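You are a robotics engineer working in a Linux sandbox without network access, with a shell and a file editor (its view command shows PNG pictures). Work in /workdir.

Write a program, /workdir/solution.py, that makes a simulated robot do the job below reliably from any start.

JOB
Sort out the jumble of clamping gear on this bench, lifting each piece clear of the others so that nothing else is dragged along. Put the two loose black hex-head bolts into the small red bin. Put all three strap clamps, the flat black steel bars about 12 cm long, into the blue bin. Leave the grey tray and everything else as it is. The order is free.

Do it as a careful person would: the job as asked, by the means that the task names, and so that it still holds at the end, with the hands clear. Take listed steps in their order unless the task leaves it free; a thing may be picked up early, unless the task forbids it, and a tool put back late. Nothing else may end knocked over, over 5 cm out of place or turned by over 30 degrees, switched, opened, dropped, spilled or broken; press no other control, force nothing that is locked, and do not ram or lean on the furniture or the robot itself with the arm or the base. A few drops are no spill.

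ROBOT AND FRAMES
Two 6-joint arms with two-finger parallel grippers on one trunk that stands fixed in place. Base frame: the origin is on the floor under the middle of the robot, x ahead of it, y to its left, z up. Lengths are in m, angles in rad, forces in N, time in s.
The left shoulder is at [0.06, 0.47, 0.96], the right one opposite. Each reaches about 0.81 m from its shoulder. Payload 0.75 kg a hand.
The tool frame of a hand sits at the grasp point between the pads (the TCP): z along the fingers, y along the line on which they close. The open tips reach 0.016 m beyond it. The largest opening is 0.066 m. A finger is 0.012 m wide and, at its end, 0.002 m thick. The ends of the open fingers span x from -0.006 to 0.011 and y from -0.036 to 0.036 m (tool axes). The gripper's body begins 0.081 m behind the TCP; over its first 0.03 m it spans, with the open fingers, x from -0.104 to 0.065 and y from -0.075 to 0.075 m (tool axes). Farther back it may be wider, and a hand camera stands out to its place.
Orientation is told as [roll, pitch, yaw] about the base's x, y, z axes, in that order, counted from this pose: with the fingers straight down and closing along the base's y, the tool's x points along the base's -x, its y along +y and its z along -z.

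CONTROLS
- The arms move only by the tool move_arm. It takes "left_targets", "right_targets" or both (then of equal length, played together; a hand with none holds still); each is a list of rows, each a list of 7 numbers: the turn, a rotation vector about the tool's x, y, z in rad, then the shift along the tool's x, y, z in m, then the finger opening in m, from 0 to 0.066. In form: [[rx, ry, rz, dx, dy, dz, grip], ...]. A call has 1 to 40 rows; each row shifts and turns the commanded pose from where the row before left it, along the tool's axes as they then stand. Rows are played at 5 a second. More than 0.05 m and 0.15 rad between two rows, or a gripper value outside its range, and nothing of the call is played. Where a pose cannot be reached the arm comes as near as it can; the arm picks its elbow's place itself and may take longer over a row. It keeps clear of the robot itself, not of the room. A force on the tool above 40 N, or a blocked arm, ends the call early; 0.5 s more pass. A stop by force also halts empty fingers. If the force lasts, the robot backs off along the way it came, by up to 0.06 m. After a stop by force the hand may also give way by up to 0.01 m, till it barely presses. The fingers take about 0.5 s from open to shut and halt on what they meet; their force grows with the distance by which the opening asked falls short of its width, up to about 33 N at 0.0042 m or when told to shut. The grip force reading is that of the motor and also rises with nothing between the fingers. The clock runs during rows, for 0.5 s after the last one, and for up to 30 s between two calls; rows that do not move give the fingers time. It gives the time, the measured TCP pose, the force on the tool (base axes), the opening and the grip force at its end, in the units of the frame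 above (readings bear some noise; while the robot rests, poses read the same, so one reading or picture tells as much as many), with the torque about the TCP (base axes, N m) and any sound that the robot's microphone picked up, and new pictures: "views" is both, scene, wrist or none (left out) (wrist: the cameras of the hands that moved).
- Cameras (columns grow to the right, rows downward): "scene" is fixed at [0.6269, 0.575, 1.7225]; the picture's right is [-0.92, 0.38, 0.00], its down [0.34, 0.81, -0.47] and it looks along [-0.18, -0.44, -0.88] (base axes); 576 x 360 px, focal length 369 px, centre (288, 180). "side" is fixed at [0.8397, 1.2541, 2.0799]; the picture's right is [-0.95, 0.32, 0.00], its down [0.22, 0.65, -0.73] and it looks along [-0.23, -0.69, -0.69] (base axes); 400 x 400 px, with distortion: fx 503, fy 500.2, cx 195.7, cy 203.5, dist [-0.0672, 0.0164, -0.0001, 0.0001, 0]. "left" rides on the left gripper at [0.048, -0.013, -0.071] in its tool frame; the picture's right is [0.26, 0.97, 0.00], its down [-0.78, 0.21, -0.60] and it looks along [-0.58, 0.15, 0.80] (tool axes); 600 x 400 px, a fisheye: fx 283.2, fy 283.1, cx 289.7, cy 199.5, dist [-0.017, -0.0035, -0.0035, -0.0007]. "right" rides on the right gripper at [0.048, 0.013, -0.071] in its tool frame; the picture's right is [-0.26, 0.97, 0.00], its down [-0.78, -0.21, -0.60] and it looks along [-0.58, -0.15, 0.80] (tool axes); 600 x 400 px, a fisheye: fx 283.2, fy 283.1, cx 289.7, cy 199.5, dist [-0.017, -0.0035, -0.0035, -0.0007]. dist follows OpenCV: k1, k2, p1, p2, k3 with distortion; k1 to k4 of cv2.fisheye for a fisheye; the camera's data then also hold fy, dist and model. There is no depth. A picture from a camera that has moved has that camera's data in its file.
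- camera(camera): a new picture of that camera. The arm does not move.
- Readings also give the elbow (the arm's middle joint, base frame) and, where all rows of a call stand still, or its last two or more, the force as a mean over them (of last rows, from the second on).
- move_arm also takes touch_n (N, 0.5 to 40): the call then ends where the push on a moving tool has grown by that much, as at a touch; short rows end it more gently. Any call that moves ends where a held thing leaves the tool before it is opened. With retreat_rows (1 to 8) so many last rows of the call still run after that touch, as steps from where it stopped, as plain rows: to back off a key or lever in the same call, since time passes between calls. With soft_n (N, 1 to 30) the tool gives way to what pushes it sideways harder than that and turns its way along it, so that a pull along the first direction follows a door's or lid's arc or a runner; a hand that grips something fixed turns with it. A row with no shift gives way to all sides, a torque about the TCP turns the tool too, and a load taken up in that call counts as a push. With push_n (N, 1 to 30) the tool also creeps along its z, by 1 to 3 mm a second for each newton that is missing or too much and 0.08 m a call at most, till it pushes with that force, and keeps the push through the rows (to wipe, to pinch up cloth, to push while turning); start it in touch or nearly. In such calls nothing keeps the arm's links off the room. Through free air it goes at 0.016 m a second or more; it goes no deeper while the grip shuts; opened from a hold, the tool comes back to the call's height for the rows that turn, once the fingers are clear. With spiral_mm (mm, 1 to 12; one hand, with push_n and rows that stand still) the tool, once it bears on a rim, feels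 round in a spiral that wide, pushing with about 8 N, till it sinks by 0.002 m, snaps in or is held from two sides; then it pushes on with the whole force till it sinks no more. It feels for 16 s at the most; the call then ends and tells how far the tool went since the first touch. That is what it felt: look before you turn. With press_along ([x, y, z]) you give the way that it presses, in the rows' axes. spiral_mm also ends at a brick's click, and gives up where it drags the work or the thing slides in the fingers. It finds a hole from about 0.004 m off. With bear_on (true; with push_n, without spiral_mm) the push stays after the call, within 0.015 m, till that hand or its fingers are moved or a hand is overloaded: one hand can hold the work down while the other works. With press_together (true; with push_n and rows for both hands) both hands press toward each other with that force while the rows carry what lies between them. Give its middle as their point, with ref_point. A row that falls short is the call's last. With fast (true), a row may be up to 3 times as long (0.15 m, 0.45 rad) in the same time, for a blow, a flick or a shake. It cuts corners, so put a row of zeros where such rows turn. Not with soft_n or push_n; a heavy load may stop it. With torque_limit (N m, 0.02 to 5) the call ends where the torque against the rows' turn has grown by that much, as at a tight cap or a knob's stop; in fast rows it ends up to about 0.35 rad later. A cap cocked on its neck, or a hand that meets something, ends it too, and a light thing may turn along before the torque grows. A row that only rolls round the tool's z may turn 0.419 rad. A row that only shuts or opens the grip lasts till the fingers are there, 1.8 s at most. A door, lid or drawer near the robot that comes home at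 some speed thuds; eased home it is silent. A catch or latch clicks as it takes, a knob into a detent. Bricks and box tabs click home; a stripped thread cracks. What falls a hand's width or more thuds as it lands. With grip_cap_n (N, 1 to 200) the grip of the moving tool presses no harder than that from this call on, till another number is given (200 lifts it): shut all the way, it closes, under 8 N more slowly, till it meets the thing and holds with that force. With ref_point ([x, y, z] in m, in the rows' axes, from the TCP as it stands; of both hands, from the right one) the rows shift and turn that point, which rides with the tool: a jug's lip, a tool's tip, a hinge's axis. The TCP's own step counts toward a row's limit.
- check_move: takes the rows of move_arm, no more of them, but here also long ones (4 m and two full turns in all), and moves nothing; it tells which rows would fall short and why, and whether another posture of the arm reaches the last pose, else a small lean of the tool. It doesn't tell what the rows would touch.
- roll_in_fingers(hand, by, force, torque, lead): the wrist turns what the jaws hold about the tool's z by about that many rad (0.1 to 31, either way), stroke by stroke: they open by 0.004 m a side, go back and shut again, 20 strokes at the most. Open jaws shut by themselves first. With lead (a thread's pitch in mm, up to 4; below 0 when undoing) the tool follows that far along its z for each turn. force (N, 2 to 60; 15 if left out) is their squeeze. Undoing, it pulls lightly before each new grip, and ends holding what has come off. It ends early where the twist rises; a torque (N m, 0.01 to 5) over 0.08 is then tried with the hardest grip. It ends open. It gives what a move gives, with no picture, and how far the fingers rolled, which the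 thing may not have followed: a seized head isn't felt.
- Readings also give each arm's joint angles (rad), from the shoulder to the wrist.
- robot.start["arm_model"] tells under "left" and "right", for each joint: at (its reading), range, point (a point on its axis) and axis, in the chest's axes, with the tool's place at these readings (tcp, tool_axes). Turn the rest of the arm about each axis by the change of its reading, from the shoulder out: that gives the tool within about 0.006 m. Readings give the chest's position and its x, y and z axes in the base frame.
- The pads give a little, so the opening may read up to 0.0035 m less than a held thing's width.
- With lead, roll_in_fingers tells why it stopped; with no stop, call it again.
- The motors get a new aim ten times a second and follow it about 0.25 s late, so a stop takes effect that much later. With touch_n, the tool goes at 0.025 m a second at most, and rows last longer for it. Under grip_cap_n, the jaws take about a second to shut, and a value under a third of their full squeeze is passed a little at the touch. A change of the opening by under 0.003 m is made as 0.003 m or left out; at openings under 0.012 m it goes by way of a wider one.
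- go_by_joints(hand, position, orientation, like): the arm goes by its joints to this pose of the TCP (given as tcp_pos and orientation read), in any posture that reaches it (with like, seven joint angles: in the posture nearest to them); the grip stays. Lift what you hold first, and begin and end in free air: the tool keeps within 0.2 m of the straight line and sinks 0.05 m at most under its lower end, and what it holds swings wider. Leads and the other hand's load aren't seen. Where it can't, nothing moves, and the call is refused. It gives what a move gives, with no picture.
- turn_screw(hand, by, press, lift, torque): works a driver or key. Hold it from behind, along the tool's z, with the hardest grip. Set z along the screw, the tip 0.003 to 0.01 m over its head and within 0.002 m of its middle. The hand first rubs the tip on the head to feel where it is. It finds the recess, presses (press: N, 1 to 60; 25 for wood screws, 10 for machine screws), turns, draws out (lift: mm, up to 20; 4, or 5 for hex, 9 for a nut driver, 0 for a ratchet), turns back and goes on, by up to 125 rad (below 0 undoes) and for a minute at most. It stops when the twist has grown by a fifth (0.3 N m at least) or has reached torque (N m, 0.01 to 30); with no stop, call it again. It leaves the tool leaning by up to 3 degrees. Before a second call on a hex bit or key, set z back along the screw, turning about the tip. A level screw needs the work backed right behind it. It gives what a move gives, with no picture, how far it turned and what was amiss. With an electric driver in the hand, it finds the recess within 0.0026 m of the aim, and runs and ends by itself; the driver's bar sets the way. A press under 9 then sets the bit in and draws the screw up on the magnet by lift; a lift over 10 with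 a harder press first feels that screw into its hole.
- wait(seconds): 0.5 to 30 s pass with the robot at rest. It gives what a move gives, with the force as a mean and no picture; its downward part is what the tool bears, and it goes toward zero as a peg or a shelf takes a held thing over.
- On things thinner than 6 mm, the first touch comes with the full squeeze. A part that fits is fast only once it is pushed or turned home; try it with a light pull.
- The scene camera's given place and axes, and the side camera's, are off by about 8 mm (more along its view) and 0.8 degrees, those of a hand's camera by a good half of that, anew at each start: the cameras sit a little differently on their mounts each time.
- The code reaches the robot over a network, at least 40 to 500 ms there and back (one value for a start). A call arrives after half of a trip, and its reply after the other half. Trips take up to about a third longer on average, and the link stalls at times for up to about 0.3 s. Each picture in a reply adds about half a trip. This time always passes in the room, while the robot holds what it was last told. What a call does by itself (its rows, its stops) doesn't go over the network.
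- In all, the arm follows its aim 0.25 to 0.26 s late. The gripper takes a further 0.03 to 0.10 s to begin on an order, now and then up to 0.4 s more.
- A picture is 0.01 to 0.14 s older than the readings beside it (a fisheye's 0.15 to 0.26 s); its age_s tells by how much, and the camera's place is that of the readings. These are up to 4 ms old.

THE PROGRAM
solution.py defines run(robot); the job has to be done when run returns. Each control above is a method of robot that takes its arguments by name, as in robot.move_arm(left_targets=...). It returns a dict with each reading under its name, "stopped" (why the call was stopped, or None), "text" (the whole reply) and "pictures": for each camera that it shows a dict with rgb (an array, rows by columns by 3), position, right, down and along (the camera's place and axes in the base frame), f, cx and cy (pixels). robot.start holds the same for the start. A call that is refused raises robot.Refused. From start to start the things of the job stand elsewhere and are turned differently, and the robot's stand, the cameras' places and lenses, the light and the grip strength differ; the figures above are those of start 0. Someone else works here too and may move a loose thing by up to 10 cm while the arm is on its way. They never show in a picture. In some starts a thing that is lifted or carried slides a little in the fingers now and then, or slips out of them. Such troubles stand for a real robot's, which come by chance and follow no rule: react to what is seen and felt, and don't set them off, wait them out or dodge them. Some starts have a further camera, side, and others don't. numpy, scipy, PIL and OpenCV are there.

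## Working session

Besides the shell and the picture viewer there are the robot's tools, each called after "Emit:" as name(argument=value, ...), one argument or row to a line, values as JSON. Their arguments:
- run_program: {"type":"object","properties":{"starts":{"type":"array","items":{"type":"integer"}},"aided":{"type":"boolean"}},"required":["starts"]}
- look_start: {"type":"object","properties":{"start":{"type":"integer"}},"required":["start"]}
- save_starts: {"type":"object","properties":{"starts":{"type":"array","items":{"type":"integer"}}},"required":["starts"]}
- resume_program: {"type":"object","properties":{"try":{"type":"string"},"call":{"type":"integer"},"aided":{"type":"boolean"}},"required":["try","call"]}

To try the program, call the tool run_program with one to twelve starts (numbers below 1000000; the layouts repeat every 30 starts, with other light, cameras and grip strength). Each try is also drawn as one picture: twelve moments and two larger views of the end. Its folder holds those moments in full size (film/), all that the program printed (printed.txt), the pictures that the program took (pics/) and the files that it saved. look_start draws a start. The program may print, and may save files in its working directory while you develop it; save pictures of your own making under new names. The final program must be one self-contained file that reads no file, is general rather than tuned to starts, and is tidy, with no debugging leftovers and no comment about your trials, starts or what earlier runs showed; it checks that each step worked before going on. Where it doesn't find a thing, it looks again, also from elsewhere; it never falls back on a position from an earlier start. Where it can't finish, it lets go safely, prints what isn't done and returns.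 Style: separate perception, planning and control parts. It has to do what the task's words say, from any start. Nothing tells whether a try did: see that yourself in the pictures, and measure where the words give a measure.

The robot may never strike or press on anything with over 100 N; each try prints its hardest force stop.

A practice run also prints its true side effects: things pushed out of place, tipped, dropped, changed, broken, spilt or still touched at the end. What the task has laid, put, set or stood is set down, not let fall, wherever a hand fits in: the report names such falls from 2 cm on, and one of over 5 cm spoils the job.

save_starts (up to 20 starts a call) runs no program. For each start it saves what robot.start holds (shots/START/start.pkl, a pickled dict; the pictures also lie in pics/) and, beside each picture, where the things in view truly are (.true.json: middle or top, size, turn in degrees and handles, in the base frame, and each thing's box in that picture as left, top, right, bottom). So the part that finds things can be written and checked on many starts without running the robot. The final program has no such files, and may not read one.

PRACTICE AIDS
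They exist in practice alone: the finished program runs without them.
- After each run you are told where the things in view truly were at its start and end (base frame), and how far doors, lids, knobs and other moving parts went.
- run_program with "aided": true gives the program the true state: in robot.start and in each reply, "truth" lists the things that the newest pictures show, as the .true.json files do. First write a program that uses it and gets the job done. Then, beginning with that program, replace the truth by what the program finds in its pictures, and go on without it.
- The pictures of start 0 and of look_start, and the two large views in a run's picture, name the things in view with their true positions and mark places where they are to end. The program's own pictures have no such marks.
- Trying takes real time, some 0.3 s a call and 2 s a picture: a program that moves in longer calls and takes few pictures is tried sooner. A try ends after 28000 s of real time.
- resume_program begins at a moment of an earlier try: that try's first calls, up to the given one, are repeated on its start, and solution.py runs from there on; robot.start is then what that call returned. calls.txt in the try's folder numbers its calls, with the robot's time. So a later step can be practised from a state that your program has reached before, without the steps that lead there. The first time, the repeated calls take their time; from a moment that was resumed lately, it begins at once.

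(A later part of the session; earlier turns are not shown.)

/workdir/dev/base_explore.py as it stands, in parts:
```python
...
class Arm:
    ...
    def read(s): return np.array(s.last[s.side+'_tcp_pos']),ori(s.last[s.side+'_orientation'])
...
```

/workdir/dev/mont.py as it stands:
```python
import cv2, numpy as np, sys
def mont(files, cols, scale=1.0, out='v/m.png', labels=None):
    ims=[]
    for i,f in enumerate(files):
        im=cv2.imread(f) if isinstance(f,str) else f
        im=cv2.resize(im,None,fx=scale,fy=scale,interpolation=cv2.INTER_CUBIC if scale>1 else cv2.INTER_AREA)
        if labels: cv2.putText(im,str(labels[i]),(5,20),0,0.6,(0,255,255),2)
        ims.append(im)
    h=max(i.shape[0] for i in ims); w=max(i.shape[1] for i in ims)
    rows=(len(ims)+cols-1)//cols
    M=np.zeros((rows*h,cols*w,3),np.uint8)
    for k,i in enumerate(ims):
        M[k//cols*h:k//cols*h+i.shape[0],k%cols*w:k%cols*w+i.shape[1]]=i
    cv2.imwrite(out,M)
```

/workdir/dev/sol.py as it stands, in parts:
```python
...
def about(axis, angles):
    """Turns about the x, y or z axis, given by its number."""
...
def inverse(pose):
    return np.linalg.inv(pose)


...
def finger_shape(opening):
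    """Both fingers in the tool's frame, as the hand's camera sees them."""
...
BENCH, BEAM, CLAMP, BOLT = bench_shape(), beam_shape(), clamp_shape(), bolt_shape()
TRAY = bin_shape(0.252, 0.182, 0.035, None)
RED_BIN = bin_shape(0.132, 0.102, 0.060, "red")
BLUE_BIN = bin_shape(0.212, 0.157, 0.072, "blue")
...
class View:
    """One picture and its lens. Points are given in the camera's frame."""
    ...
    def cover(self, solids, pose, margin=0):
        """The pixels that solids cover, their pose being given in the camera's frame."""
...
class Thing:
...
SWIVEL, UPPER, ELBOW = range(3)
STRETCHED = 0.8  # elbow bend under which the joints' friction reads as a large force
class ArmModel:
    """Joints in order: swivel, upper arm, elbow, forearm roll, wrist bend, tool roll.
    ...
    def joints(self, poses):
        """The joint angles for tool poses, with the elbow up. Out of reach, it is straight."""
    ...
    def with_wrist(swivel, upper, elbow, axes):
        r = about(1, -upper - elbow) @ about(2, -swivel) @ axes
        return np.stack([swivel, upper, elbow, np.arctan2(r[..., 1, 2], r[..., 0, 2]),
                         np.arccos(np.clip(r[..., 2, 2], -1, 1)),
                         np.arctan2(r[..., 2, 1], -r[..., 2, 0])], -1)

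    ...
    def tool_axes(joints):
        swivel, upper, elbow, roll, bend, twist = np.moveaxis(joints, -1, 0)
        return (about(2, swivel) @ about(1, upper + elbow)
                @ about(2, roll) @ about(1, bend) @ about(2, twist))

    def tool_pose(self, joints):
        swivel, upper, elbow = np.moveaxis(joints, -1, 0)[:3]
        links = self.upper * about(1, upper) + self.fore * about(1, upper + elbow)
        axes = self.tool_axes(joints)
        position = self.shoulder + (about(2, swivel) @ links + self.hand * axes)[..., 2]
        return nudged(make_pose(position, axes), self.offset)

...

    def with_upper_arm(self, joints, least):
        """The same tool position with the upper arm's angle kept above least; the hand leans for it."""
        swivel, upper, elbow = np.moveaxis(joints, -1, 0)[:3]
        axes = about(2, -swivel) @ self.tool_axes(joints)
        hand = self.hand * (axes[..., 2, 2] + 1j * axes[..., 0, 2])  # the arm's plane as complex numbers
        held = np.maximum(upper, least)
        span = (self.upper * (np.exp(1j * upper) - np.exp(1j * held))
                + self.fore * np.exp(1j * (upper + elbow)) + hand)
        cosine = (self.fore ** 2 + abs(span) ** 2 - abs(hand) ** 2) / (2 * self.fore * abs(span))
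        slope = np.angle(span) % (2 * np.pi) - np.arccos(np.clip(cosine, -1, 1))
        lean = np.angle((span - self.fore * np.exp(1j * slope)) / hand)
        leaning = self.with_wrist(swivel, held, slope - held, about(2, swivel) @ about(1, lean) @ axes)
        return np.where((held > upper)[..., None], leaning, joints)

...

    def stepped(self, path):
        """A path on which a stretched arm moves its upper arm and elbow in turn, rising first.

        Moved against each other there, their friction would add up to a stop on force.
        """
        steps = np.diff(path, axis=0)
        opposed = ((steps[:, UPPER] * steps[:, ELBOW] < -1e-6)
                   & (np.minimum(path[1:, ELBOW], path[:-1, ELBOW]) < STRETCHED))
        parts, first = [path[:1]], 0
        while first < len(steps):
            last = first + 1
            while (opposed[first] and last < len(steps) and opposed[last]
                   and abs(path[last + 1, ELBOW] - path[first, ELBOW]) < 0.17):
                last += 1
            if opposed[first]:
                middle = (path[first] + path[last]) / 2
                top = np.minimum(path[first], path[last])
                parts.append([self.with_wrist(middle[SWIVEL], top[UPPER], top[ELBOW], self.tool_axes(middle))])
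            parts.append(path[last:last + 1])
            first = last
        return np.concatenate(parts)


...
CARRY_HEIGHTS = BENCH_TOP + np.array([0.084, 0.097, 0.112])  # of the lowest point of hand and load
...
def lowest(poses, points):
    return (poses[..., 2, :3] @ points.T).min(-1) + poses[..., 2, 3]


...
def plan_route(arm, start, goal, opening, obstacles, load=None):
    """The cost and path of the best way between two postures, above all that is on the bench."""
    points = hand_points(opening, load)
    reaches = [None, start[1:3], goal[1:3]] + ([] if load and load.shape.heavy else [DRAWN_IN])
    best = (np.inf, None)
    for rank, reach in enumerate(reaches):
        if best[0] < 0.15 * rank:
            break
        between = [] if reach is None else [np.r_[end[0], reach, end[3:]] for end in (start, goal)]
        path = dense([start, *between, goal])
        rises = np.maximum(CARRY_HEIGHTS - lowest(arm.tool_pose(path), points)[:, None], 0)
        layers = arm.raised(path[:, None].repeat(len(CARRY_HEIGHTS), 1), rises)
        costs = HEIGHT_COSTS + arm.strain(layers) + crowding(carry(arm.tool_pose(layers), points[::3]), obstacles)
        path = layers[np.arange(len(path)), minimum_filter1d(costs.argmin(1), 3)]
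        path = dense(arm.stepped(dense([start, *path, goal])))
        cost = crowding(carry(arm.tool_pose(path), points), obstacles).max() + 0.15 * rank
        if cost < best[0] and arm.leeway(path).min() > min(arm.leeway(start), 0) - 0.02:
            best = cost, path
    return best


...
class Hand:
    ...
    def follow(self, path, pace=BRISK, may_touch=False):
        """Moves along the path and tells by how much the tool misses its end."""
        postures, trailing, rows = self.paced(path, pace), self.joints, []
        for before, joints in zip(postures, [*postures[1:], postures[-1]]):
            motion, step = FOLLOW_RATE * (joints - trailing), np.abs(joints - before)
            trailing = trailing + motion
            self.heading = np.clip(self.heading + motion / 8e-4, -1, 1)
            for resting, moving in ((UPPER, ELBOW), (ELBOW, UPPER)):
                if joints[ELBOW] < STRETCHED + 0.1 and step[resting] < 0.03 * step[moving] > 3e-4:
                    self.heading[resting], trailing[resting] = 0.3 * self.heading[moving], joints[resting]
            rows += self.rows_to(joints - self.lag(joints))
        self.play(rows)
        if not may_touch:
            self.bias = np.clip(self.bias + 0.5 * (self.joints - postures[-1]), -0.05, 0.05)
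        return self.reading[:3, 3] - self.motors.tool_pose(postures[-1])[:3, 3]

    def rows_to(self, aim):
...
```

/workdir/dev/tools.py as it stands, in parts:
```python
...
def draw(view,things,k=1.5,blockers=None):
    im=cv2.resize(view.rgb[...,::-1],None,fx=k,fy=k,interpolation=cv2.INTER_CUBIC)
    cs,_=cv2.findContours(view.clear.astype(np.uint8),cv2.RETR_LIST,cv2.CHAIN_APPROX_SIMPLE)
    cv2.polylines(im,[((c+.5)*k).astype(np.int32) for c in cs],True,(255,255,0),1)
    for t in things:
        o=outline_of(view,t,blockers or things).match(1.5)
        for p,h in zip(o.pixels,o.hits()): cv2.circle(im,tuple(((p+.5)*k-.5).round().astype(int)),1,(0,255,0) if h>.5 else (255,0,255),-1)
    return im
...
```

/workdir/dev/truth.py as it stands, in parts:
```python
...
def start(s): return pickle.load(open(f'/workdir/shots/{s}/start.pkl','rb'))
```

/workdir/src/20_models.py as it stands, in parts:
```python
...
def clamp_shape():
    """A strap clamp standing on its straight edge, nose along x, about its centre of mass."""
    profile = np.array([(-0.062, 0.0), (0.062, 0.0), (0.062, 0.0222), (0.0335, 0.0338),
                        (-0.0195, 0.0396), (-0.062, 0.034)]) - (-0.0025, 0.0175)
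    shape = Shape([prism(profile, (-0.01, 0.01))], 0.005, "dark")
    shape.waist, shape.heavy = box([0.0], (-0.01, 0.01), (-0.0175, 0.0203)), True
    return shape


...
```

Emit:
run_program(
  starts=[30,8,27],
  aided=true,
)

```text
start 30: the program ran to its end; ended at 281 s after 138 calls; force stops 0; side effects: none; picture: runs/009_start30/film.png
truly, at the start (base frame, m): long hex bolt middle [0.425, -0.085, 0.791], turned -120.0 degrees; reject bin middle [0.435, -0.23, 0.806], turned -171.0 degrees; long hex bolt middle [0.488, -0.08, 0.791], turned -70.0 degrees; strap clamp middle [0.474, 0.097, 0.799], turned 180.0 degrees; parts bin middle [0.64, 0.284, 0.812], turned -160.0 degrees; strap clamp middle [0.425, 0.024, 0.799], turned -90.0 degrees; strap clamp middle [0.488, 0.024, 0.799], turned -90.0 degrees; first bench front tapping arm lower bar middle [0.343, 0.0, 1.335], turned to -0.0 degrees (shut 9.0, open -56.0); first bench front tapping arm gas spring rod middle [0.504, -0.016, 1.283], turned to -0.0 degrees (shut -80.0, open 80.0); first bench front tapping arm elbow middle [0.559, -0.105, 1.24], turned to -0.0 degrees (shut -64.0, open 236.0); report tray middle [0.455, -0.01, 0.793], turned -90.0 degrees; first bench front tapping arm gas spring middle [0.413, 0.029, 1.385], slid to -0.0 (shut -0.12, open 0.12); empty tap holder middle [0.445, 0.39, 0.813], turned 180.0 degrees; first bench front tapping arm upper bar middle [0.347, -0.001, 1.431], turned to -0.0 degrees (shut -61.0, open 14.0); empty tap holder middle [0.04, 0.149, 1.273], turned -180.0 degrees; first bench front tapping arm housing middle [0.707, 0.145, 1.095], turned to 0.0 degrees (shut -110.0, open 110.0)
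truly, at the end (base frame, m): long hex bolt middle [0.42, -0.209, 0.792], turned 1.0 degrees; reject bin middle [0.435, -0.23, 0.806], turned -171.0 degrees; long hex bolt middle [0.426, -0.253, 0.791], turned -159.0 degrees; strap clamp middle [0.594, 0.302, 0.799], turned -80.0 degrees; parts bin middle [0.636, 0.283, 0.812], turned -160.0 degrees; strap clamp middle [0.663, 0.327, 0.799], turned -51.0 degrees; strap clamp middle [0.652, 0.251, 0.799], turned -52.0 degrees; empty tap holder middle [0.445, 0.39, 0.813], turned 180.0 degrees; setting block middle [0.675, -0.34, 0.802], turned -132.0 degrees; first bench rear tapping arm housing middle [0.67, -0.57, 1.095], turned to 0.0 degrees (shut -110.0, open 110.0); shop rag middle [0.667, -0.209, 0.789], its own corners [[0.706, -0.14, 0.787], [0.62, -0.192, 0.777], [0.695, -0.28, 0.777], [0.611, -0.197, 0.777]], 40% lying open; first bench right drawer middle [0.5, -0.216, 0.602], slid to 0.0 (shut 0.0, open 0.38); first bench left drawer middle [0.5, 0.216, 0.602], slid to 0.0 (shut 0.0, open 0.38); first bench front tapping arm housing middle [0.707, 0.145, 1.095], turned to 0.0 degrees (shut -110.0, open 110.0); adjustable wrench middle [0.787, -0.177, 0.784], turned -140.0 degrees; report tray middle [0.456, -0.012, 0.793], turned -90.0 degrees
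truly, parts that move: first bench front tapping arm lower bar turns from 9 (shut) to -56 (open) degrees: -0 at the start, -0 to -0 on the way, -0 at the end; first bench front tapping arm gas spring rod turns from -80 (shut) to 80 (open) degrees: -0 at the start, -0 to -0 on the way, -0 at the end; first bench front tapping arm elbow turns from -64 (shut) to 236 (open) degrees: -0 at the start, -0 to -0 on the way, -0 at the end; first bench front tapping arm gas spring slides from -120 (shut) to 120 (open) mm: -0 at the start, -0 to -0 on the way, -0 at the end; first bench front tapping arm upper bar turns from -61 (shut) to 14 (open) degrees: -0 at the start, -0 to -0 on the way, -0 at the end; first bench front tapping arm housing turns from -110 (shut) to 110 (open) degrees: 0 at the start, 0 to 0 on the way, 0 at the end; first bench rear tapping arm housing turns from -110 (shut) to 110 (open) degrees: 0 at the start, 0 to 0 on the way, 0 at the end; first bench left drawer slides from 0 (shut) to 380 (open) mm: 0 at the start, 0 to 0 on the way, 0 at the end

start 8: the program ran to its end; ended at 27 s after 12 calls; force stops 0; side effects: strap is still touched; picture: runs/009_start8/film.png
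truly, at the start (base frame, m): long hex bolt middle [0.475, -0.135, 0.791], turned -120.0 degrees; reject bin middle [0.46, -0.416, 0.806], turned 176.0 degrees; long hex bolt middle [0.538, -0.13, 0.791], turned -70.0 degrees; strap clamp middle [0.524, 0.047, 0.799], turned 180.0 degrees; parts bin middle [0.707, 0.224, 0.812], turned 80.0 degrees; strap clamp middle [0.475, -0.026, 0.799], turned -90.0 degrees; strap clamp middle [0.538, -0.026, 0.799], turned -90.0 degrees; first bench front tapping arm lower bar middle [0.393, -0.05, 1.335], turned to -0.0 degrees (shut 9.0, open -56.0); report tray middle [0.505, -0.06, 0.793], turned -90.0 degrees; empty tap holder middle [0.09, 0.098, 1.273], turned 180.0 degrees; first bench front tapping arm gas spring rod middle [0.554, -0.066, 1.283], turned to -0.0 degrees (shut -80.0, open 80.0); first bench front tapping arm elbow middle [0.609, -0.155, 1.24], turned to -0.0 degrees (shut -64.0, open 236.0); empty tap holder middle [0.495, 0.34, 0.813], turned 180.0 degrees; first bench front tapping arm chuck middle [0.09, 0.098, 1.31], turned to -0.0 degrees (shut 0.0, open 360.0); first bench front tapping arm gas spring middle [0.463, -0.021, 1.385], slid to -0.0 (shut -0.12, open 0.12); first bench front tapping arm upper bar middle [0.396, -0.051, 1.431], turned to -0.0 degrees (shut -61.0, open 14.0)
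truly, at the end (base frame, m): long hex bolt middle [0.475, -0.135, 0.791], turned -120.0 degrees; reject bin middle [0.46, -0.416, 0.806], turned 176.0 degrees; long hex bolt middle [0.538, -0.13, 0.791], turned -70.0 degrees; strap clamp middle [0.524, 0.048, 0.799], turned -180.0 degrees; parts bin middle [0.707, 0.224, 0.812], turned 80.0 degrees; strap clamp middle [0.475, -0.026, 0.799], turned -90.0 degrees; strap clamp middle [0.539, -0.026, 0.843], turned -90.0 degrees; report tray middle [0.505, -0.06, 0.793], turned -90.0 degrees; shop rag middle [0.717, -0.051, 0.787], its own corners [[0.765, -0.018, 0.777], [0.685, -0.061, 0.777], [0.62, -0.09, 0.777], [0.792, -0.1, 0.777]], 49% lying open; setting block middle [0.725, -0.39, 0.802], turned -132.0 degrees; shop rag middle [0.717, -0.259, 0.789], its own corners [[0.756, -0.19, 0.787], [0.67, -0.243, 0.777], [0.745, -0.331, 0.777], [0.661, -0.248, 0.777]], 40% lying open; first bench front tapping arm housing middle [0.757, 0.095, 1.095], turned to 0.0 degrees (shut -110.0, open 110.0); empty tap holder middle [0.495, 0.34, 0.813], turned 180.0 degrees; first bench right drawer middle [0.55, -0.266, 0.602], slid to 0.0 (shut 0.0, open 0.38); first bench rear tapping arm housing middle [0.72, -0.62, 1.095], turned to 0.0 degrees (shut -110.0, open 110.0); adjustable wrench middle [0.837, -0.227, 0.784], turned -140.0 degrees
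truly, parts that move: first bench front tapping arm lower bar turns from 9 (shut) to -56 (open) degrees: -0 at the start, -0 to -0 on the way, -0 at the end; first bench front tapping arm gas spring rod turns from -80 (shut) to 80 (open) degrees: -0 at the start, -0 to -0 on the way, -0 at the end; first bench front tapping arm elbow turns from -64 (shut) to 236 (open) degrees: -0 at the start, -0 to -0 on the way, -0 at the end; first bench front tapping arm chuck turns from 0 (shut) to 360 (open) degrees: -0 at the start, -0 to -0 on the way, -0 at the end; first bench front tapping arm gas spring slides from -120 (shut) to 120 (open) mm: -0 at the start, -0 to -0 on the way, -0 at the end; first bench front tapping arm upper bar turns from -61 (shut) to 14 (open) degrees: -0 at the start, -0 to -0 on the way, -0 at the end; first bench right drawer slides from 0 (shut) to 380 (open) mm: 0 at the start, 0 to 0 on the way, 0 at the end; first bench rear tapping arm housing turns from -110 (shut) to 110 (open) degrees: 0 at the start, 0 to 0 on the way, 0 at the end

start 27: the program ran to its end; ended at 270 s after 143 calls; force stops 0; side effects: none; picture: runs/009_start27/film.png
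truly, at the start (base frame, m): long hex bolt middle [0.375, -0.085, 0.791], turned -120.0 degrees; reject bin middle [0.439, -0.386, 0.806], turned 93.0 degrees; long hex bolt middle [0.438, -0.08, 0.791], turned -70.0 degrees; strap clamp middle [0.424, 0.097, 0.799], turned 180.0 degrees; parts bin middle [0.451, 0.233, 0.812], turned 81.0 degrees; strap clamp middle [0.375, 0.024, 0.799], turned -90.0 degrees; strap clamp middle [0.438, 0.024, 0.799], turned -90.0 degrees; first bench front tapping arm lower bar middle [0.293, 0.0, 1.335], turned to -0.0 degrees (shut 9.0, open -56.0); first bench front tapping arm elbow middle [0.509, -0.105, 1.24], turned to -0.0 degrees (shut -64.0, open 236.0); first bench front tapping arm gas spring rod middle [0.454, -0.016, 1.283], turned to -0.0 degrees (shut -80.0, open 80.0); report tray middle [0.405, -0.01, 0.793], turned -90.0 degrees; first bench front tapping arm housing middle [0.657, 0.145, 1.095], turned to 0.0 degrees (shut -110.0, open 110.0); empty tap holder middle [0.395, 0.39, 0.813], turned 180.0 degrees; first bench front tapping arm gas spring middle [0.363, 0.029, 1.385], slid to -0.0 (shut -0.12, open 0.12); first bench front tapping arm upper bar middle [0.297, -0.001, 1.431], turned to -0.0 degrees (shut -61.0, open 14.0); shop rag middle [0.617, -0.001, 0.787], its own corners [[0.665, 0.032, 0.777], [0.585, -0.011, 0.777], [0.52, -0.04, 0.777], [0.692, -0.05, 0.777]], 49% lying open
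truly, at the end (base frame, m): long hex bolt middle [0.418, -0.375, 0.792], turned -107.0 degrees; reject bin middle [0.439, -0.385, 0.806], turned 93.0 degrees; long hex bolt middle [0.464, -0.371, 0.792], turned 94.0 degrees; strap clamp middle [0.463, 0.268, 0.799], turned -19.0 degrees; parts bin middle [0.451, 0.231, 0.812], turned 81.0 degrees; strap clamp middle [0.411, 0.199, 0.799], turned 171.0 degrees; strap clamp middle [0.484, 0.224, 0.799], turned 172.0 degrees; empty tap holder middle [0.395, 0.39, 0.813], turned 180.0 degrees; setting block middle [0.625, -0.34, 0.802], turned -132.0 degrees; first bench rear tapping arm housing middle [0.62, -0.57, 1.095], turned to 0.0 degrees (shut -110.0, open 110.0); shop rag middle [0.617, -0.209, 0.789], its own corners [[0.656, -0.14, 0.787], [0.57, -0.192, 0.777], [0.645, -0.28, 0.777], [0.561, -0.197, 0.777]], 40% lying open; first bench rear tapping arm power switch middle [0.718, -0.449, 1.19], turned to 0.0 degrees (shut 0.0, open 90.0); first bench front tapping arm housing middle [0.657, 0.145, 1.095], turned to 0.0 degrees (shut -110.0, open 110.0); adjustable wrench middle [0.737, -0.177, 0.784], turned -140.0 degrees; first bench right drawer middle [0.45, -0.216, 0.602], slid to 0.0 (shut 0.0, open 0.38); first bench front tapping arm power switch middle [0.733, 0.28, 1.19], turned to 0.0 degrees (shut 0.0, open 90.0)
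truly, parts that move: first bench front tapping arm lower bar turns from 9 (shut) to -56 (open) degrees: -0 at the start, -0 to -0 on the way, -0 at the end; first bench front tapping arm elbow turns from -64 (shut) to 236 (open) degrees: -0 at the start, -0 to -0 on the way, -0 at the end; first bench front tapping arm gas spring rod turns from -80 (shut) to 80 (open) degrees: -0 at the start, -0 to -0 on the way, -0 at the end; first bench front tapping arm housing turns from -110 (shut) to 110 (open) degrees: 0 at the start, 0 to 0 on the way, 0 at the end; first bench front tapping arm gas spring slides from -120 (shut) to 120 (open) mm: -0 at the start, -0 to -0 on the way, -0 at the end; first bench front tapping arm upper bar turns from -61 (shut) to 14 (open) degrees: -0 at the start, -0 to -0 on the way, -0 at the end; first bench rear tapping arm housing turns from -110 (shut) to 110 (open) degrees: 0 at the start, 0 to 0 on the way, 0 at the end; first bench rear tapping arm power switch turns from 0 (shut) to 90 (open) degrees: 0 at the start, 0 to 0 on the way, 0 at the end
```

```bash
cd /workdir; tail -16 runs/009_start8/out.txt | cut -c1-160 | tr -s ' '; echo; awk '/PIECE/{n++} n>=3 && n<5' runs/009_start30/out.txt | sed 's/ b \[[^]]*\]//' | cut -c1-150 | tr -s ' '; cat runs/009*/out.txt | grep -o 'F [0-9]*' | sort -k2 -n | tail -4
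```

```text
 l t19 dq [ 9 79 -51 -44 21 45] e [ 0 13 -8 -2 3 -2] b [-1 2 -5 -3 5 -3] mm [ 0 0 -6] F 28 w 0.0441
look 4 [536 -7 846] [ -2 -3 1 6 -68 -50] long :39:0.88 long :17:0.84 strap:52:0.72 strap:55:0.89 strap:60:0.82 repor:75:0.89 bench:36:0.60
 l t21 dq [ 0 47 33 -23 -81 43] e [ 0 4 -9 1 4 -2] b [-1 2 -5 -3 5 -3] mm [ 1 -1 1] F 10 w 0.0441
look 5 [538 -7 810] [ -2 -3 2 5 -67 -50] strap:36:0.73 strap:59:0.86 strap:47:0.89 repor:43:0.92 bench:12:0.03
 l t26 dq [ 0 0 -187 64 230 -110] e [ 0 10 1 9 -7 -5] b [-1 7 -4 2 2 -5] mm [ 1 1 -7] F 23 w 0.0198
look 6 [538 -6 852] [ -2 -3 1 4 -65 -51] long :38:0.89 strap:60:0.85 repor:73:0.85 bench:37:0.56
 held [539 -26 843] -90.0 10 [0.818, 0.867] mine [540 -28 839] 817
Traceback (most recent call last):
 File "solution.py", line 1274, in run
 try: run2(robot)
 ~~~~^^^^^^^
 File "solution.py", line 1294, in run2
 assert w.deliver(p,target,n)
 ~~~~~~~~~^^^^^^^^^^^^
AssertionError


PIECE strap clamp [472 98 796] ('5.0', array([32, 10, 17]), array([ 0, -2, 18]), array([0.52, 0.12]))
 l t113 dq [-714 -371 827 799 -631 4241] e [ -2 -21 3 14 1 -2] mm [ 1 -1 11] F 15 w 0.0657
look 18 [465 90 890] [ -1 -9 2 -12 -24 -9] rejec:76:0.74 long :29:0.88 strap:70:0.51 parts:12:0.99 repor:141:0.84 bench:132:0.62
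 l t116 dq [ 5 82 -7 13 0 -37] e [ -1 4 -2 9 -10 -6] mm [ 1 -2 0] F 16 w 0.0317
look 19 [466 94 848] [ -1 -10 2 -12 -25 -10] rejec:77:0.82 long :52:0.82 strap:51:0.59 repor:119:0.85 bench:79:0.65
 l t119 dq [ 2 50 17 46 -46 -62] e [ -2 -16 3 3 5 5] mm [0 0 8] F 14 w 0.032
look 20 [464 97 828] [ -2 -9 2 -13 -24 -12] rejec:37:0.68 long :52:0.82 strap:68:0.59 repor:110:0.89 bench:59:0.69
 l t122 dq [ 0 0 -47 -73 79 90] e [ 0 4 6 -3 -4 0] mm [-2 1 -4] F 19 w 0.0197
look 21 [464 99 830] [ -2 -9 1 -10 -26 -9] rejec:43:0.73 long :52:0.79 repor:107:0.86 bench:46:0.65
 held [473 98 803] 180.0 2 [0.781, 0.825] mine [471 98 807] 787
 l t125 dq [-24 15 -29 39 -25 -62] e [ 2 6 -2 1 -1 2] mm [ 1 1 -3] F 17 w 0.0197
look 22 [466 83 832] [ -2 -7 2 -12 -26 -7] rejec:60:0.72 long :52:0.86 repor:108:0.85 bench:65:0.66
 held [476 79 805] 179.0 4 [0.784, 0.826] mine [473 80 809] 790
 l t126 dq [-3 8 -4 5 -4 -9] e [-2 4 -5 2 4 -2] mm [ 0 -1 0] F 18 w 0.0197
 l t128 dq [ 2 4 7 5 -12 -7] e [-2 0 -2 11 -3 -7] mm [ 1 -2 1] F 9 w 0.0197
 l t129 dq [ 2 8 3 -3 -4 -2] e [-2 -8 -1 5 2 0] mm [ 1 -2 5] F 10 w 0.0197
 l t130 dq [0 0 0 0 0 0] e [ 0 -1 4 9 -4 -9] mm [0 0 0] F 14 w 0.0197
 l t134 dq [ 0 -71 -24 -71 79 89] e [ 0 -3 -3 -4 11 6] mm [0 1 2] F 9 w 0.0307
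PIECE strap clamp [474 76 796] ('0.3', array([41, 21, 0]), array([ 0, -2, 6]), array([0.11, 0. ]))
 l t141 dq [ 96 250 -589 -489 656 483] e [ -2 -13 3 0 2 4] mm [-1 -1 6] F 10 w 0.0657
look 23 [471 79 881] [ 0 -2 0 7 -28 14] long :11:0.78 rejec:74:0.74 long :55:0.90 repor:149:0.86 bench:26:0.80 strap:70:0.69
 l t144 dq [ -3 43 23 -15 -72 8] e [-1 13 -3 0 3 -2] mm [-1 1 -6] F 20 w 0.0407
look 24 [469 73 843] [ -1 -2 0 7 -28 11] long :15:0.88 rejec:25:0.93 long :55:0.88 repor:114:0.83 bench:16:0.72 strap:61:0.65
 l t146 dq [ 1 35 42 2 -89 -5] e [-1 -4 4 3 -2 -3] mm [0 0 1] F 7 w 0.0407
look 25 [470 72 813] [ -1 -3 0 7 -29 9] long :53:0.86 repor:81:0.80 strap:60:0.71
 l t151 dq [ 0 0 -173 -4 230 14] e [ 0 3 2 0 -1 -1] mm [ 0 0 -2] F 18 w 0.0197
look 26 [470 74 859] [ 0 -2 0 8 -30 14] long :37:0.87 rejec:48:0.83 long :55:0.90 repor:97:0.85 bench:25:0.83
 held [475 73 847] 180.0 3 [0.824, 0.87] mine [473 75 844] 824
 l t154 dq [ 104 0 -212 8 226 -257] e [ 0 4 -58 3 30 -1] mm [ 3 -2 15] F 9 w 0.0197
look 27 [512 119 939] [ 0 -1 0 12 -32 25] repor:53:0.93 bench:112:0.78
 held [517 120 924] -158.0 1 [0.903, 0.945] mine [516 121 924] 905
 l t160 dq [ 338 0 155 18 -84 -874] e [ 1 5 16 -4 -15 0] mm [-1 0 -8] F 12 w 0.0197
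look 28 [593 295 885] [ 1 -2 0 31 -28 17] parts:94:0.89 bench:63:0.72 strap:78:0.81
 held [592 301 867] -89.0 2 [0.845, 0.889] mine [593 300 870] 851
 l t163 dq [ 10 0 -28 -22 26 -167] e [ -2 6 -22 -9 14 -6] mm [ 0 -3 3] F 5 w 0.0197
look 29 [594 293 895] [ 1 -2 0 34 -27 16] parts:94:0.90 repor:11:0.67 bench:73:0.79 strap:71:0.82
 held [592 299 876] -79.0 0 [0.855, 0.896] mine [593 297 880] 862
 l t166 dq [ 3 0 122 8 -129 -2] e [ 3 1 15 -2 -8 3] mm [-2 2 -5] F 11 w 0.0197
 l t168 dq [ -3 0 125 4 -173 -14] e [ 2 -3 6 6 -11 -2] mm [2 2 0] F 27 w 0.0197
 l t169 dq [-2 4 6 -6 -7 1] e [ 3 -6 -3 4 3 -2] mm [2 2 4] F 20 w 0.0197
 l t171 dq [ -3 11 6 -4 -12 2] e [ 2 -17 6 5 -3 -3] mm [2 2 8] F 24 w 0.0197
 l t172 dq [0 0 0 0 0 0] e [ 1 0 0 -2 0 1] mm [0 0 0] F 7 w 0.0197
 l t176 dq [ -5 11 -273 -6 338 24] e [-1 -7 16 -3 -9 5] mm [-1 -1 -1] F 17 w 0.0307
look 30 [594 296 893] [ 2 -1 0 35 -26 14] parts:153:0.62 repor:50:0.78 bench:111:0.68 strap:66:0.53 strap:68:0.81 strap:70:0.56
 l t186 dq [ 183 -678 1002 -56 -389 -1223] e [ 3 -4 14 -6 -8 1] mm [-3 1 -2] F 17 w 0.0657
 r t191 dq [ 694 243 -361 88 -137 237] e [ 3 -6 9 -1 -10 9] mm [-1 1 1] F 21 w 0.066
look 31 [400 -59 937] [ 1 3 -3 -82 -61 60] long :62:0.80 rejec:151:0.74 long :59:0.81 parts:93:0.77 repor:134:0.88 bench:127:0.79 beam:17:0.31 st
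F 27
F 28
F 29
F 29
```

```bash
cd /workdir/dev; cat > c1.py <<'E'
from tools import *
np.set_printoptions(linewidth=200,suppress=True,precision=2)
I=lambda v:(np.asarray(v)*1e3).round().astype(int)
C=pickle.load(open(f'/workdir/runs/{sys.argv[1]}/ctrl.pkl','rb')); side=sys.argv[2]
arm=ArmModel(start(0),side); aim=None
def wr(q): p=arm.tool_pose(q); return p[:3,3]-arm.hand*p[:3,2]-arm.shoulder
for s,k,q,x in C:
    if s!=side: continue
    if k=='aim': aim,h=q,x
    elif aim is not None:
        print(q[:3],'L' if x else ' ',h.round(1),I(q-aim),'dr %.1f'%(1e3*(np.linalg.norm(wr(q))-np.linalg.norm(wr(aim))))); aim=None
E
python3 c1.py 009_start30 left | tr -s ' ' | head -60
```

```text
[-0.89 0.74 1. ] [-1. 1. -1. -1. -1. 1.] [ 1 -7 0 4 10 -3] dr -0.0
[-0.74 1. 0.77] [ 1. 0.3 1. -1. -1. -1. ] [-5 -2 -7 5 7 0] dr 0.8
[-0.73 1.04 0.81] [ 1. 1. 1. -0.7 -1. 1. ] [-3 -7 -6 -5 3 0] dr 0.7
[-0.74 1.09 0.84] [-1. 1. 1. -1. -1. 1.] [-1 -9 -5 -1 0 -5] dr 0.6
[-0.74 1.09 0.63] L [-1. -0.3 -1. 1. 1. -1. ] [ 0 34 -8 1 11 4] dr 0.7
[-0.54 1.1 0.4 ] L [ 1. -0.3 -1. -1. 1. 1. ] [ 1 37 -23 1 13 -5] dr 1.4
[-0.2 1.11 0.53] L [ 1. 0.3 1. -1. -1. 1. ] [ -1 28 -16 0 17 -1] dr 1.3
[-0.28 1.11 0.53] L [-1. 0.3 1. 1. -1. -1. ] [ 2 22 8 -4 3 -2] dr -0.7
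[-0.28 1.13 0.6 ] L [ 0.5 1. 1. -1. -1. 1. ] [-2 7 2 -5 8 -3] dr -0.1
[-0.28 1.17 0.66] L [ 1. 1. 1. -1. -1. 1.] [ -3 3 11 -10 4 5] dr -1.1
[-0.28 1.18 0.65] L [ 1. 1. -1. 1. -1. -1.] [ 0 6 15 -10 10 7] dr -1.5
[-0.28 1.18 0.65] L [-1. 1. 0.1 1. -1. -1. ] [ 4 3 4 -6 10 6] dr -0.4
[-0.28 1.18 0.65] L [-1. 1. 1. -1. -1. -1.] [ 3 -1 -3 -6 6 6] dr 0.3
[-0.28 1.18 0.65] L [-1. 1. 1. -1. -1. -1.] [ 2 7 -3 -6 10 6] dr 0.3
[-0.28 1.1 0.51] [-1. -1. -1. 1. 1. -1.] [ 2 38 14 -11 -5 2] dr -1.1
[-0.79 0.86 1. ] [-1. -1. 1. -1. -1. 1.] [ 2 22 -6 6 10 -6] dr 0.8
[-0.79 0.93 1.02] [ 0.3 1. 1. -1. -1. 1. ] [ -2 -4 -12 3 9 -4] dr 1.8
[-0.79 0.98 1.04] [ 1. 1. 1. -1. -1. 1.] [ -4 -6 -16 10 15 -8] dr 2.5
[-0.78 0.99 0.87] L [ 1. -0.3 -1. 1. 1. -1. ] [ -2 38 24 2 -11 5] dr -3.0
[-0.46 1. 0.47] L [ 1. -0.3 -1. 1. 1. -1. ] [-1 44 27 -4 -4 11] dr -1.8
[-0.14 1.08 0.56] L [ 1. 0.3 1. -1. -1. 1. ] [-1 23 4 -6 0 1] dr -0.3
[-0.14 1.1 0.64] L [-1. 1. 1. -1. -1. 1.] [ 2 14 -11 -9 12 1] dr 1.0
[-0.14 1.15 0.7 ] L [ 1. 1. 1. -1. -1. 1.] [ -5 14 -12 -5 14 -5] dr 1.3
[-0.14 1.15 0.7 ] L [ 1. 1. 1. -1. -1. 1.] [ -4 9 -12 -6 12 -7] dr 1.2
[-0.14 1.15 0.7 ] L [ 1. 1. 1. -1. -1. 1.] [-2 12 -4 -6 8 2] dr 0.4
[-0.14 1.07 0.57] [ 1. -0.3 -1. 1. 1. -1. ] [ 1 23 7 -15 0 4] dr -0.6
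[-0.35 0.69 1.17] [-1. -1. 1. 1. -1. -1.] [ 502 27 -228 -567 678 -2951] dr 41.4
[-0.85 0.76 1.39] [ 1. 1. -1. 1. -1. -1.] [-3 -9 7 1 -3 -1] dr -1.4
[-0.85 0.8 1.41] [ 1. 1. 1. 1. -1. -1.] [ -4 -27 -5 0 7 7] dr 0.9
[-0.85 0.8 1.37] L [ 1. 1. -1. -1. 1. 1.] [-2 1 20 -1 -8 -6] dr -3.7
[-0.87 0.82 1.34] L [-1. 1. -1. 1. -1. -1.] [ 5 5 14 -7 3 4] dr -2.7
[-0.87 0.83 1.33] L [-1. 1. -1. 1. -1. -1.] [ 2 6 10 -6 8 1] dr -1.9
[-0.87 0.84 1.33] L [ 1. 1. 1. 1. -1. -1.] [-3 2 -2 3 1 -3] dr 0.4
[-0.87 0.84 1.33] L [ 1. 1. 1. -1. -1. -1.] [-3 -6 -2 6 6 4] dr 0.4
[-0.87 0.84 1.34] L [ 1. 1. 1. -1. -1. -1.] [-1 1 3 9 0 -6] dr -0.6
[-0.87 0.76 1.31] [ 1. -1. -1. -1. 1. 1.] [-1 32 7 -1 1 1] dr -1.3
[-0.78 1. 0.72] [ 1. 0.3 1. -1. -1. 1. ] [-4 -5 -4 1 7 3] dr 0.4
[-0.79 1.06 0.74] [-1. 1. 1. -1. -1. 1.] [ 2 -1 -9 1 9 -1] dr 1.0
[-0.79 1.09 0.79] [ 0.5 1. 1. 1. -1. -1. ] [ -3 -11 -3 -4 5 4] dr 0.4
[-0.79 1.09 0.62] L [ 0.5 -0.3 -1. -1. 1. 1. ] [-2 32 15 1 -3 -1] dr -1.4
[-0.68 1.09 0.35] L [ 1. -0.3 -1. 1. 1. -1. ] [ -3 34 -44 -4 27 6] dr 2.5
[-0.34 1.1 0.53] L [ 1. 0.3 1. 1. -1. -1. ] [ -2 24 -15 -10 6 7] dr 1.2
[-0.34 1.1 0.48] L [ 1. 0.3 1. -1. -1. -1. ] [ -5 27 -45 -9 28 1] dr 3.4
[-0.33 1.1 0.61] L [ 1. 0.3 1. 1. -1. -1. ] [ -1 25 -19 -15 12 7] dr 1.7
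[-0.33 1.1 0.74] L [-1. 0.3 1. 1. -1. -1. ] [ 5 21 -20 -7 6 3] dr 2.2
[-0.33 1.1 0.75] L [-1. 1. 1. -1. -1. 0.4] [ 6 4 -29 -2 20 -2] dr 3.2
[-0.33 1.09 0.76] L [-1. 1. 1. -1. -1. 1.] [ 5 -8 -20 0 15 -5] dr 2.3
[-0.33 1.09 0.76] L [-1. 1. 1. -1. -1. 1.] [ 4 9 -26 -8 18 -1] dr 3.0
[-0.33 1.1 0.5 ] [-1. -0.3 -1. -1. 1. 1. ] [ 2 23 1 -8 -2 2] dr -0.1
[-0.15 0.42 1.51] [ 1. -1. 1. -1. -1. -1.] [ 1 28 -9 -12 5 9] dr 1.9
```

```bash
cd /workdir/dev; cat > c2.py <<'E'
from tools import *
I=lambda v:(np.asarray(v)*1e3).round().astype(int)
C=pickle.load(open(f'/workdir/runs/{sys.argv[1]}/ctrl.pkl','rb')); side=sys.argv[2]; A=[]; n=0
for s,k,q,x in C:
    if s!=side: continue
    if k=='aim': A.append(q)
    elif A:
        if str(n) in sys.argv[3:]:
            for j in (1,2,4): print(n,j,I(last[j]),':',*I(np.array(A)[:,j]),'->',I(q[j]))
        A=[]; n+=1
    if k=='read': last=q
E
python3 c2.py 009_start30 left 3 4 5 6 18 19 39 40 41 42 43; grep -n "" ../runs/009_start30/calls.txt | sed -n 1,14p | cut -c1-200
```

```text
3 1 1038 : 1055 1063 1071 1079 1088 1097 1097 -> 1088
3 2 806 : 820 825 831 836 840 844 844 -> 839
3 4 1007 : 983 969 956 943 931 918 918 -> 918
4 1 1089 : 1061 1061 1061 1061 1061 1061 1061 1061 1061 -> 1094
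4 2 839 : 800 776 752 728 705 683 660 638 638 -> 630
4 4 917 : 953 989 1024 1056 1088 1118 1147 1176 1176 -> 1186
5 1 1094 : 1063 1063 1063 1063 1063 1064 1064 1064 1064 -> 1101
5 2 630 : 568 509 450 421 421 421 421 422 422 -> 399
5 4 1186 : 1239 1297 1354 1389 1403 1415 1428 1440 1440 -> 1454
6 1 1101 : 1078 1093 1098 1099 1100 1100 1101 1085 1085 1085 -> 1113
6 2 399 : 435 441 443 445 447 448 450 485 545 545 -> 528
6 4 1454 : 1428 1425 1427 1433 1440 1441 1442 1401 1344 1344 -> 1361
18 1 979 : 979 979 979 979 979 951 951 951 951 -> 989
18 2 1046 : 1007 982 957 933 910 887 864 841 841 -> 865
18 4 905 : 944 983 1021 1057 1092 1125 1157 1189 1189 -> 1178
19 1 989 : 956 956 956 955 955 955 955 955 955 955 955 955 955 -> 999
19 2 865 : 790 733 677 620 582 562 541 521 501 480 460 440 440 -> 466
19 4 1178 : 1238 1293 1348 1403 1435 1447 1460 1472 1484 1496 1508 1521 1521 -> 1516
39 1 1087 : 1058 1058 1058 1058 1058 1058 1058 1058 1058 -> 1090
39 2 795 : 760 738 716 694 673 651 630 609 609 -> 624
39 4 1195 : 1228 1259 1290 1319 1347 1375 1401 1428 1428 -> 1424
40 1 1090 : 1059 1059 1059 1059 1059 1059 1059 -> 1093
40 2 624 : 551 492 433 395 396 397 397 -> 354
40 4 1424 : 1486 1545 1604 1644 1649 1654 1654 -> 1681
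41 1 1093 : 1074 1074 1074 1074 1074 1074 1074 1074 1074 1074 1074 -> 1098
41 2 354 : 403 422 440 444 444 445 446 447 486 540 540 -> 525
41 4 1681 : 1648 1638 1629 1634 1652 1660 1668 1676 1630 1576 1576 -> 1581
42 1 1098 : 1063 1063 1063 1063 1077 1077 1077 -> 1104
42 2 525 : 482 431 410 411 470 521 521 -> 476
42 4 1581 : 1628 1678 1699 1698 1645 1594 1594 -> 1622
43 1 1104 : 1079 1079 1079 1079 1079 1079 1079 -> 1104
43 2 476 : 530 550 570 590 611 631 631 -> 612
43 4 1622 : 1582 1562 1542 1519 1496 1472 1472 -> 1485
1:1 6.1 s move_arm
2:2 9.4 s move_arm
3:3 9.7 s camera
4:4 15.3 s move_arm
5:5 15.5 s camera
6:6 18.0 s move_arm
7:7 18.2 s camera
8:8 20.8 s move_arm
9:9 21.0 s camera
10:10 23.0 s move_arm
11:11 25.5 s move_arm
12:12 25.8 s camera
13:13 28.9 s move_arm
14:14 29.1 s camera
```

```bash
cd /workdir; python3 - <<'P'
def sub(f,a,b):
    s=open(f).read(); assert a in s,(f,a); open(f,'w').write(s.replace(a,b,1))
f='src/60_arm.py'
s=open(f).read(); i=s.index("    def with_upper_arm"); j=s.index("    def stepped")
s=s[:i]+'''    def hand_in_plane(self, joints):
        """From the wrist to the tool in the arm's plane, as a complex number: up, and outward."""
        axes = about(2, -joints[..., SWIVEL]) @ self.tool_axes(joints)
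        return self.hand * (axes[..., 2, 2] + 1j * axes[..., 0, 2])

    def leaning(self, joints, upper, elbow, lean):
        swivel = joints[..., SWIVEL]
        axes = about(2, swivel) @ about(1, lean) @ about(2, -swivel) @ self.tool_axes(joints)
        return self.with_wrist(swivel, upper, elbow, axes)

    def with_upper_arm(self, joints, least):
        """The same tool position with the upper arm's angle kept above least; the hand leans for it."""
        upper, elbow, hand = joints[..., UPPER], joints[..., ELBOW], self.hand_in_plane(joints)
        held = np.maximum(upper, least)
        span = (self.upper * (np.exp(1j * upper) - np.exp(1j * held))
                + self.fore * np.exp(1j * (upper + elbow)) + hand)
        cosine = (self.fore ** 2 + abs(span) ** 2 - abs(hand) ** 2) / (2 * self.fore * abs(span))
        slope = np.angle(span) % (2 * np.pi) - np.arccos(np.clip(cosine, -1, 1))
        lean = np.angle((span - self.fore * np.exp(1j * slope)) / hand)
        return np.where((held > upper)[..., None], self.leaning(joints, held, slope - held, lean), joints)

    def raised(self, joints, heights):
        """The tool lifted by the elbow. Where that would come too straight, the hand leans out."""
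        upper, elbow, hand = joints[..., UPPER], joints[..., ELBOW], self.hand_in_plane(joints)
        wanted = np.cos(upper + elbow) + heights / self.fore
        slope = np.maximum(np.arccos(np.clip(wanted, -1, 1)), upper + np.minimum(elbow, 0.47))
        rest = (wanted - np.cos(slope)) * self.fore
        lean = np.arccos(np.clip((hand.real + rest) / abs(hand), -1, 1)) - np.angle(hand) % (2 * np.pi)
        return self.leaning(joints, upper, slope - upper, lean * (rest > 1e-6))

'''+s[j:]
open(f,'w').write(s)
sub('src/65_plan.py','''        rises = np.maximum(CARRY_HEIGHTS - lowest(arm.tool_pose(path), points)[:, None], 0)
        layers = arm.raised(path[:, None].repeat(len(CARRY_HEIGHTS), 1), rises)
''','''        layers = path[:, None].repeat(len(CARRY_HEIGHTS), 1)
        for _ in range(3):
            layers = arm.raised(layers, np.maximum(CARRY_HEIGHTS - lowest(arm.tool_pose(layers), points), 0))
''')
sub('src/70_control.py','''        if not may_touch:
            self.bias = np.clip(self.bias + 0.5 * (self.joints - postures[-1]), -0.05, 0.05)
''','''        if not may_touch:
            gain = 0.5 * min(self.joints[ELBOW] / STRETCHED, 1) ** 2
            self.bias = np.clip(self.bias + gain * np.clip(self.joints - postures[-1], -0.02, 0.02), -0.05, 0.05)
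''')
P
dev/build.sh dev/sol.py; cd dev; export OMP_NUM_THREADS=1; python3 t3.py 8 18
cat >> tools.py <<'E'
SH={'report tray':TRAY,'reject bin':RED_BIN,'parts bin':BLUE_BIN,'strap clamp':CLAMP,'long hex bolt':BOLT,'bench':BENCH,'beam':BEAM,'tray':TRAY,'red bin':RED_BIN,'blue bin':BLUE_BIN,'bolt':BOLT}
def logview(e):
    v=View(e['pic']); v.pose=e['pose']@e['mount']; m=inverse(e['mount'])
    v.clear=v.lens_area&~v.cover(finger_shape(e['width']).solids,m,4)
    if e['load']: v.clear&=~v.cover(SH[e['load'][0]].solids,m@e['load'][1],6)
    return v,[Thing(n,SH[n],p) for n,p in e['things']]
def log(name): return pickle.load(open(f'/workdir/runs/{name}/log.pkl','rb'))
I=lambda v:(np.asarray(v)*1e3).round().astype(int)
np.set_printoptions(linewidth=200,suppress=True,precision=3)
E
python3 - <<'P'
from tools import *
L=log('009_start30')
mont([draw(*logview(L[i]),k=1.5) for i in (2,4,18,30)],2,.9,'/workdir/v/a.png')
P
```

```text
8 l 0 g2.6 c7.3 st 0 pit 0.53 rol -0.24 op 0.044 q [1.27 0.55] min3 0.26 -> [1.33 0.43] tilt [ 0. -0.] at [-0.    0.04] -19 {'parts': 2, 'beam': 20} 4.1s
8 l 1 g0.7 c4.0 st 0 pit 0.44 rol -0.12 op 0.044 q [1.16 0.73] min3 0.43 -> [1.2  0.64] tilt [0. 0.] at [ 0.03 -0.04] 19 {'parts': 2, 'beam': 14} 1.3s
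8 l 2 g3.7 c2.8 st 0 pit 0.55 rol 0.00 op 0.032 q [1.09 0.85] min3 0.47 -> [1.1  0.83] tilt [-0.  0.] at [0.04 0.  ] -170 {'parts': 2} 0.6s
18 l 0 g3.2 c5.2 st 15 pit 0.53 rol -0.24 op 0.044 q [1.22 0.66] min3 0.31 -> [1.22 0.61] tilt [0.05 0.03] at [ 0.   -0.01] -90 {'parts': 1, 'beam': 26} 1.3s
18 l 1 g0.9 c2.4 st 0 pit -0.55 rol 0.12 op 0.044 q [1.13 0.82] min3 0.47 -> [1.17 0.73] tilt [-0. -0.] at [ 0.05 -0.  ] -90 {'parts': 2, 'beam': 23} 0.9s
18 l 2 g3.7 c2.2 st 0 pit 0.55 rol 0.00 op 0.032 q [1.09 0.85] min3 0.47 -> [1.2  0.67] tilt [0.12 0.04] at [-0.05 -0.01] 100 {'parts': 3, 'beam': 20} 0.8s
```

View /workdir/v/a.png

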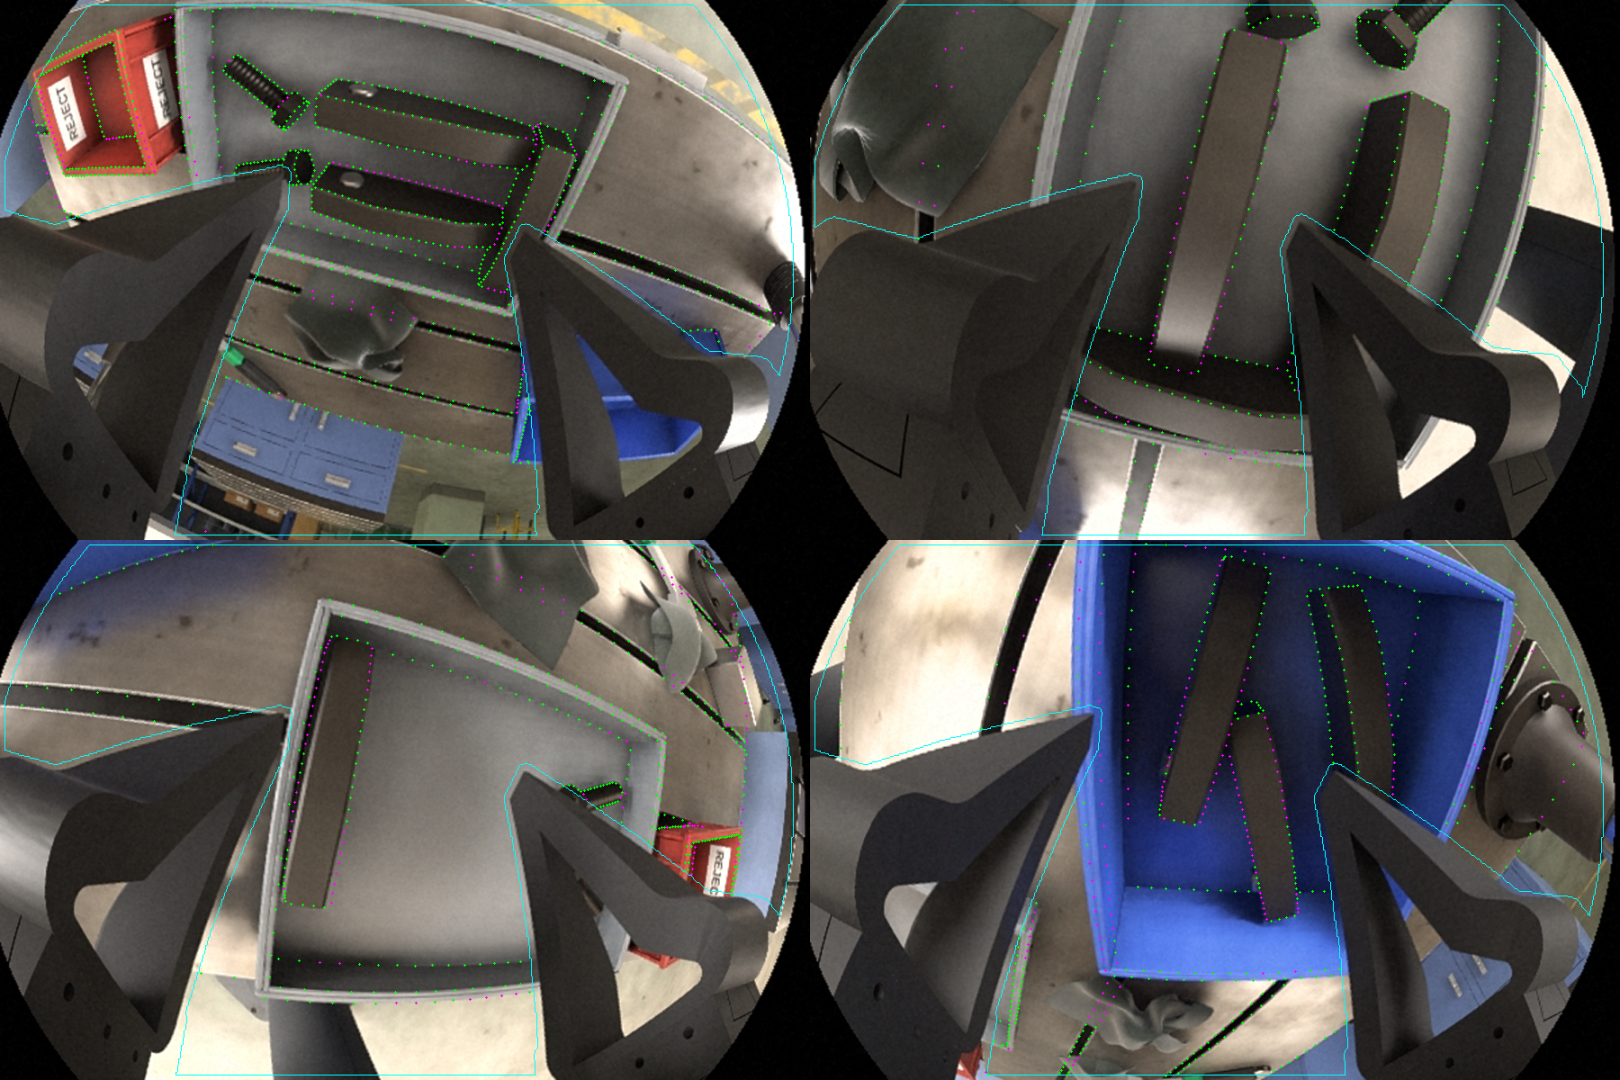

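```bash
cd /workdir; sed -i 's/shape = Shape(\[prism(profile, (-0.01, 0.01))\], 0.005, "dark")/shape = Shape([prism(profile, (-0.0091, 0.0091))], 0.005, "dark")/' src/20_models.py; cd dev; python3 - <<'P'
from tools import *
mont([start(s)['pictures']['scene']['rgb'][...,::-1].copy() for s in range(30)],5,.55,'/workdir/v/a.png',[f"{s}{'s' if 'side' in start(s)['pictures'] else ''}" for s in range(30)])
P
```

```text
(no output)
```

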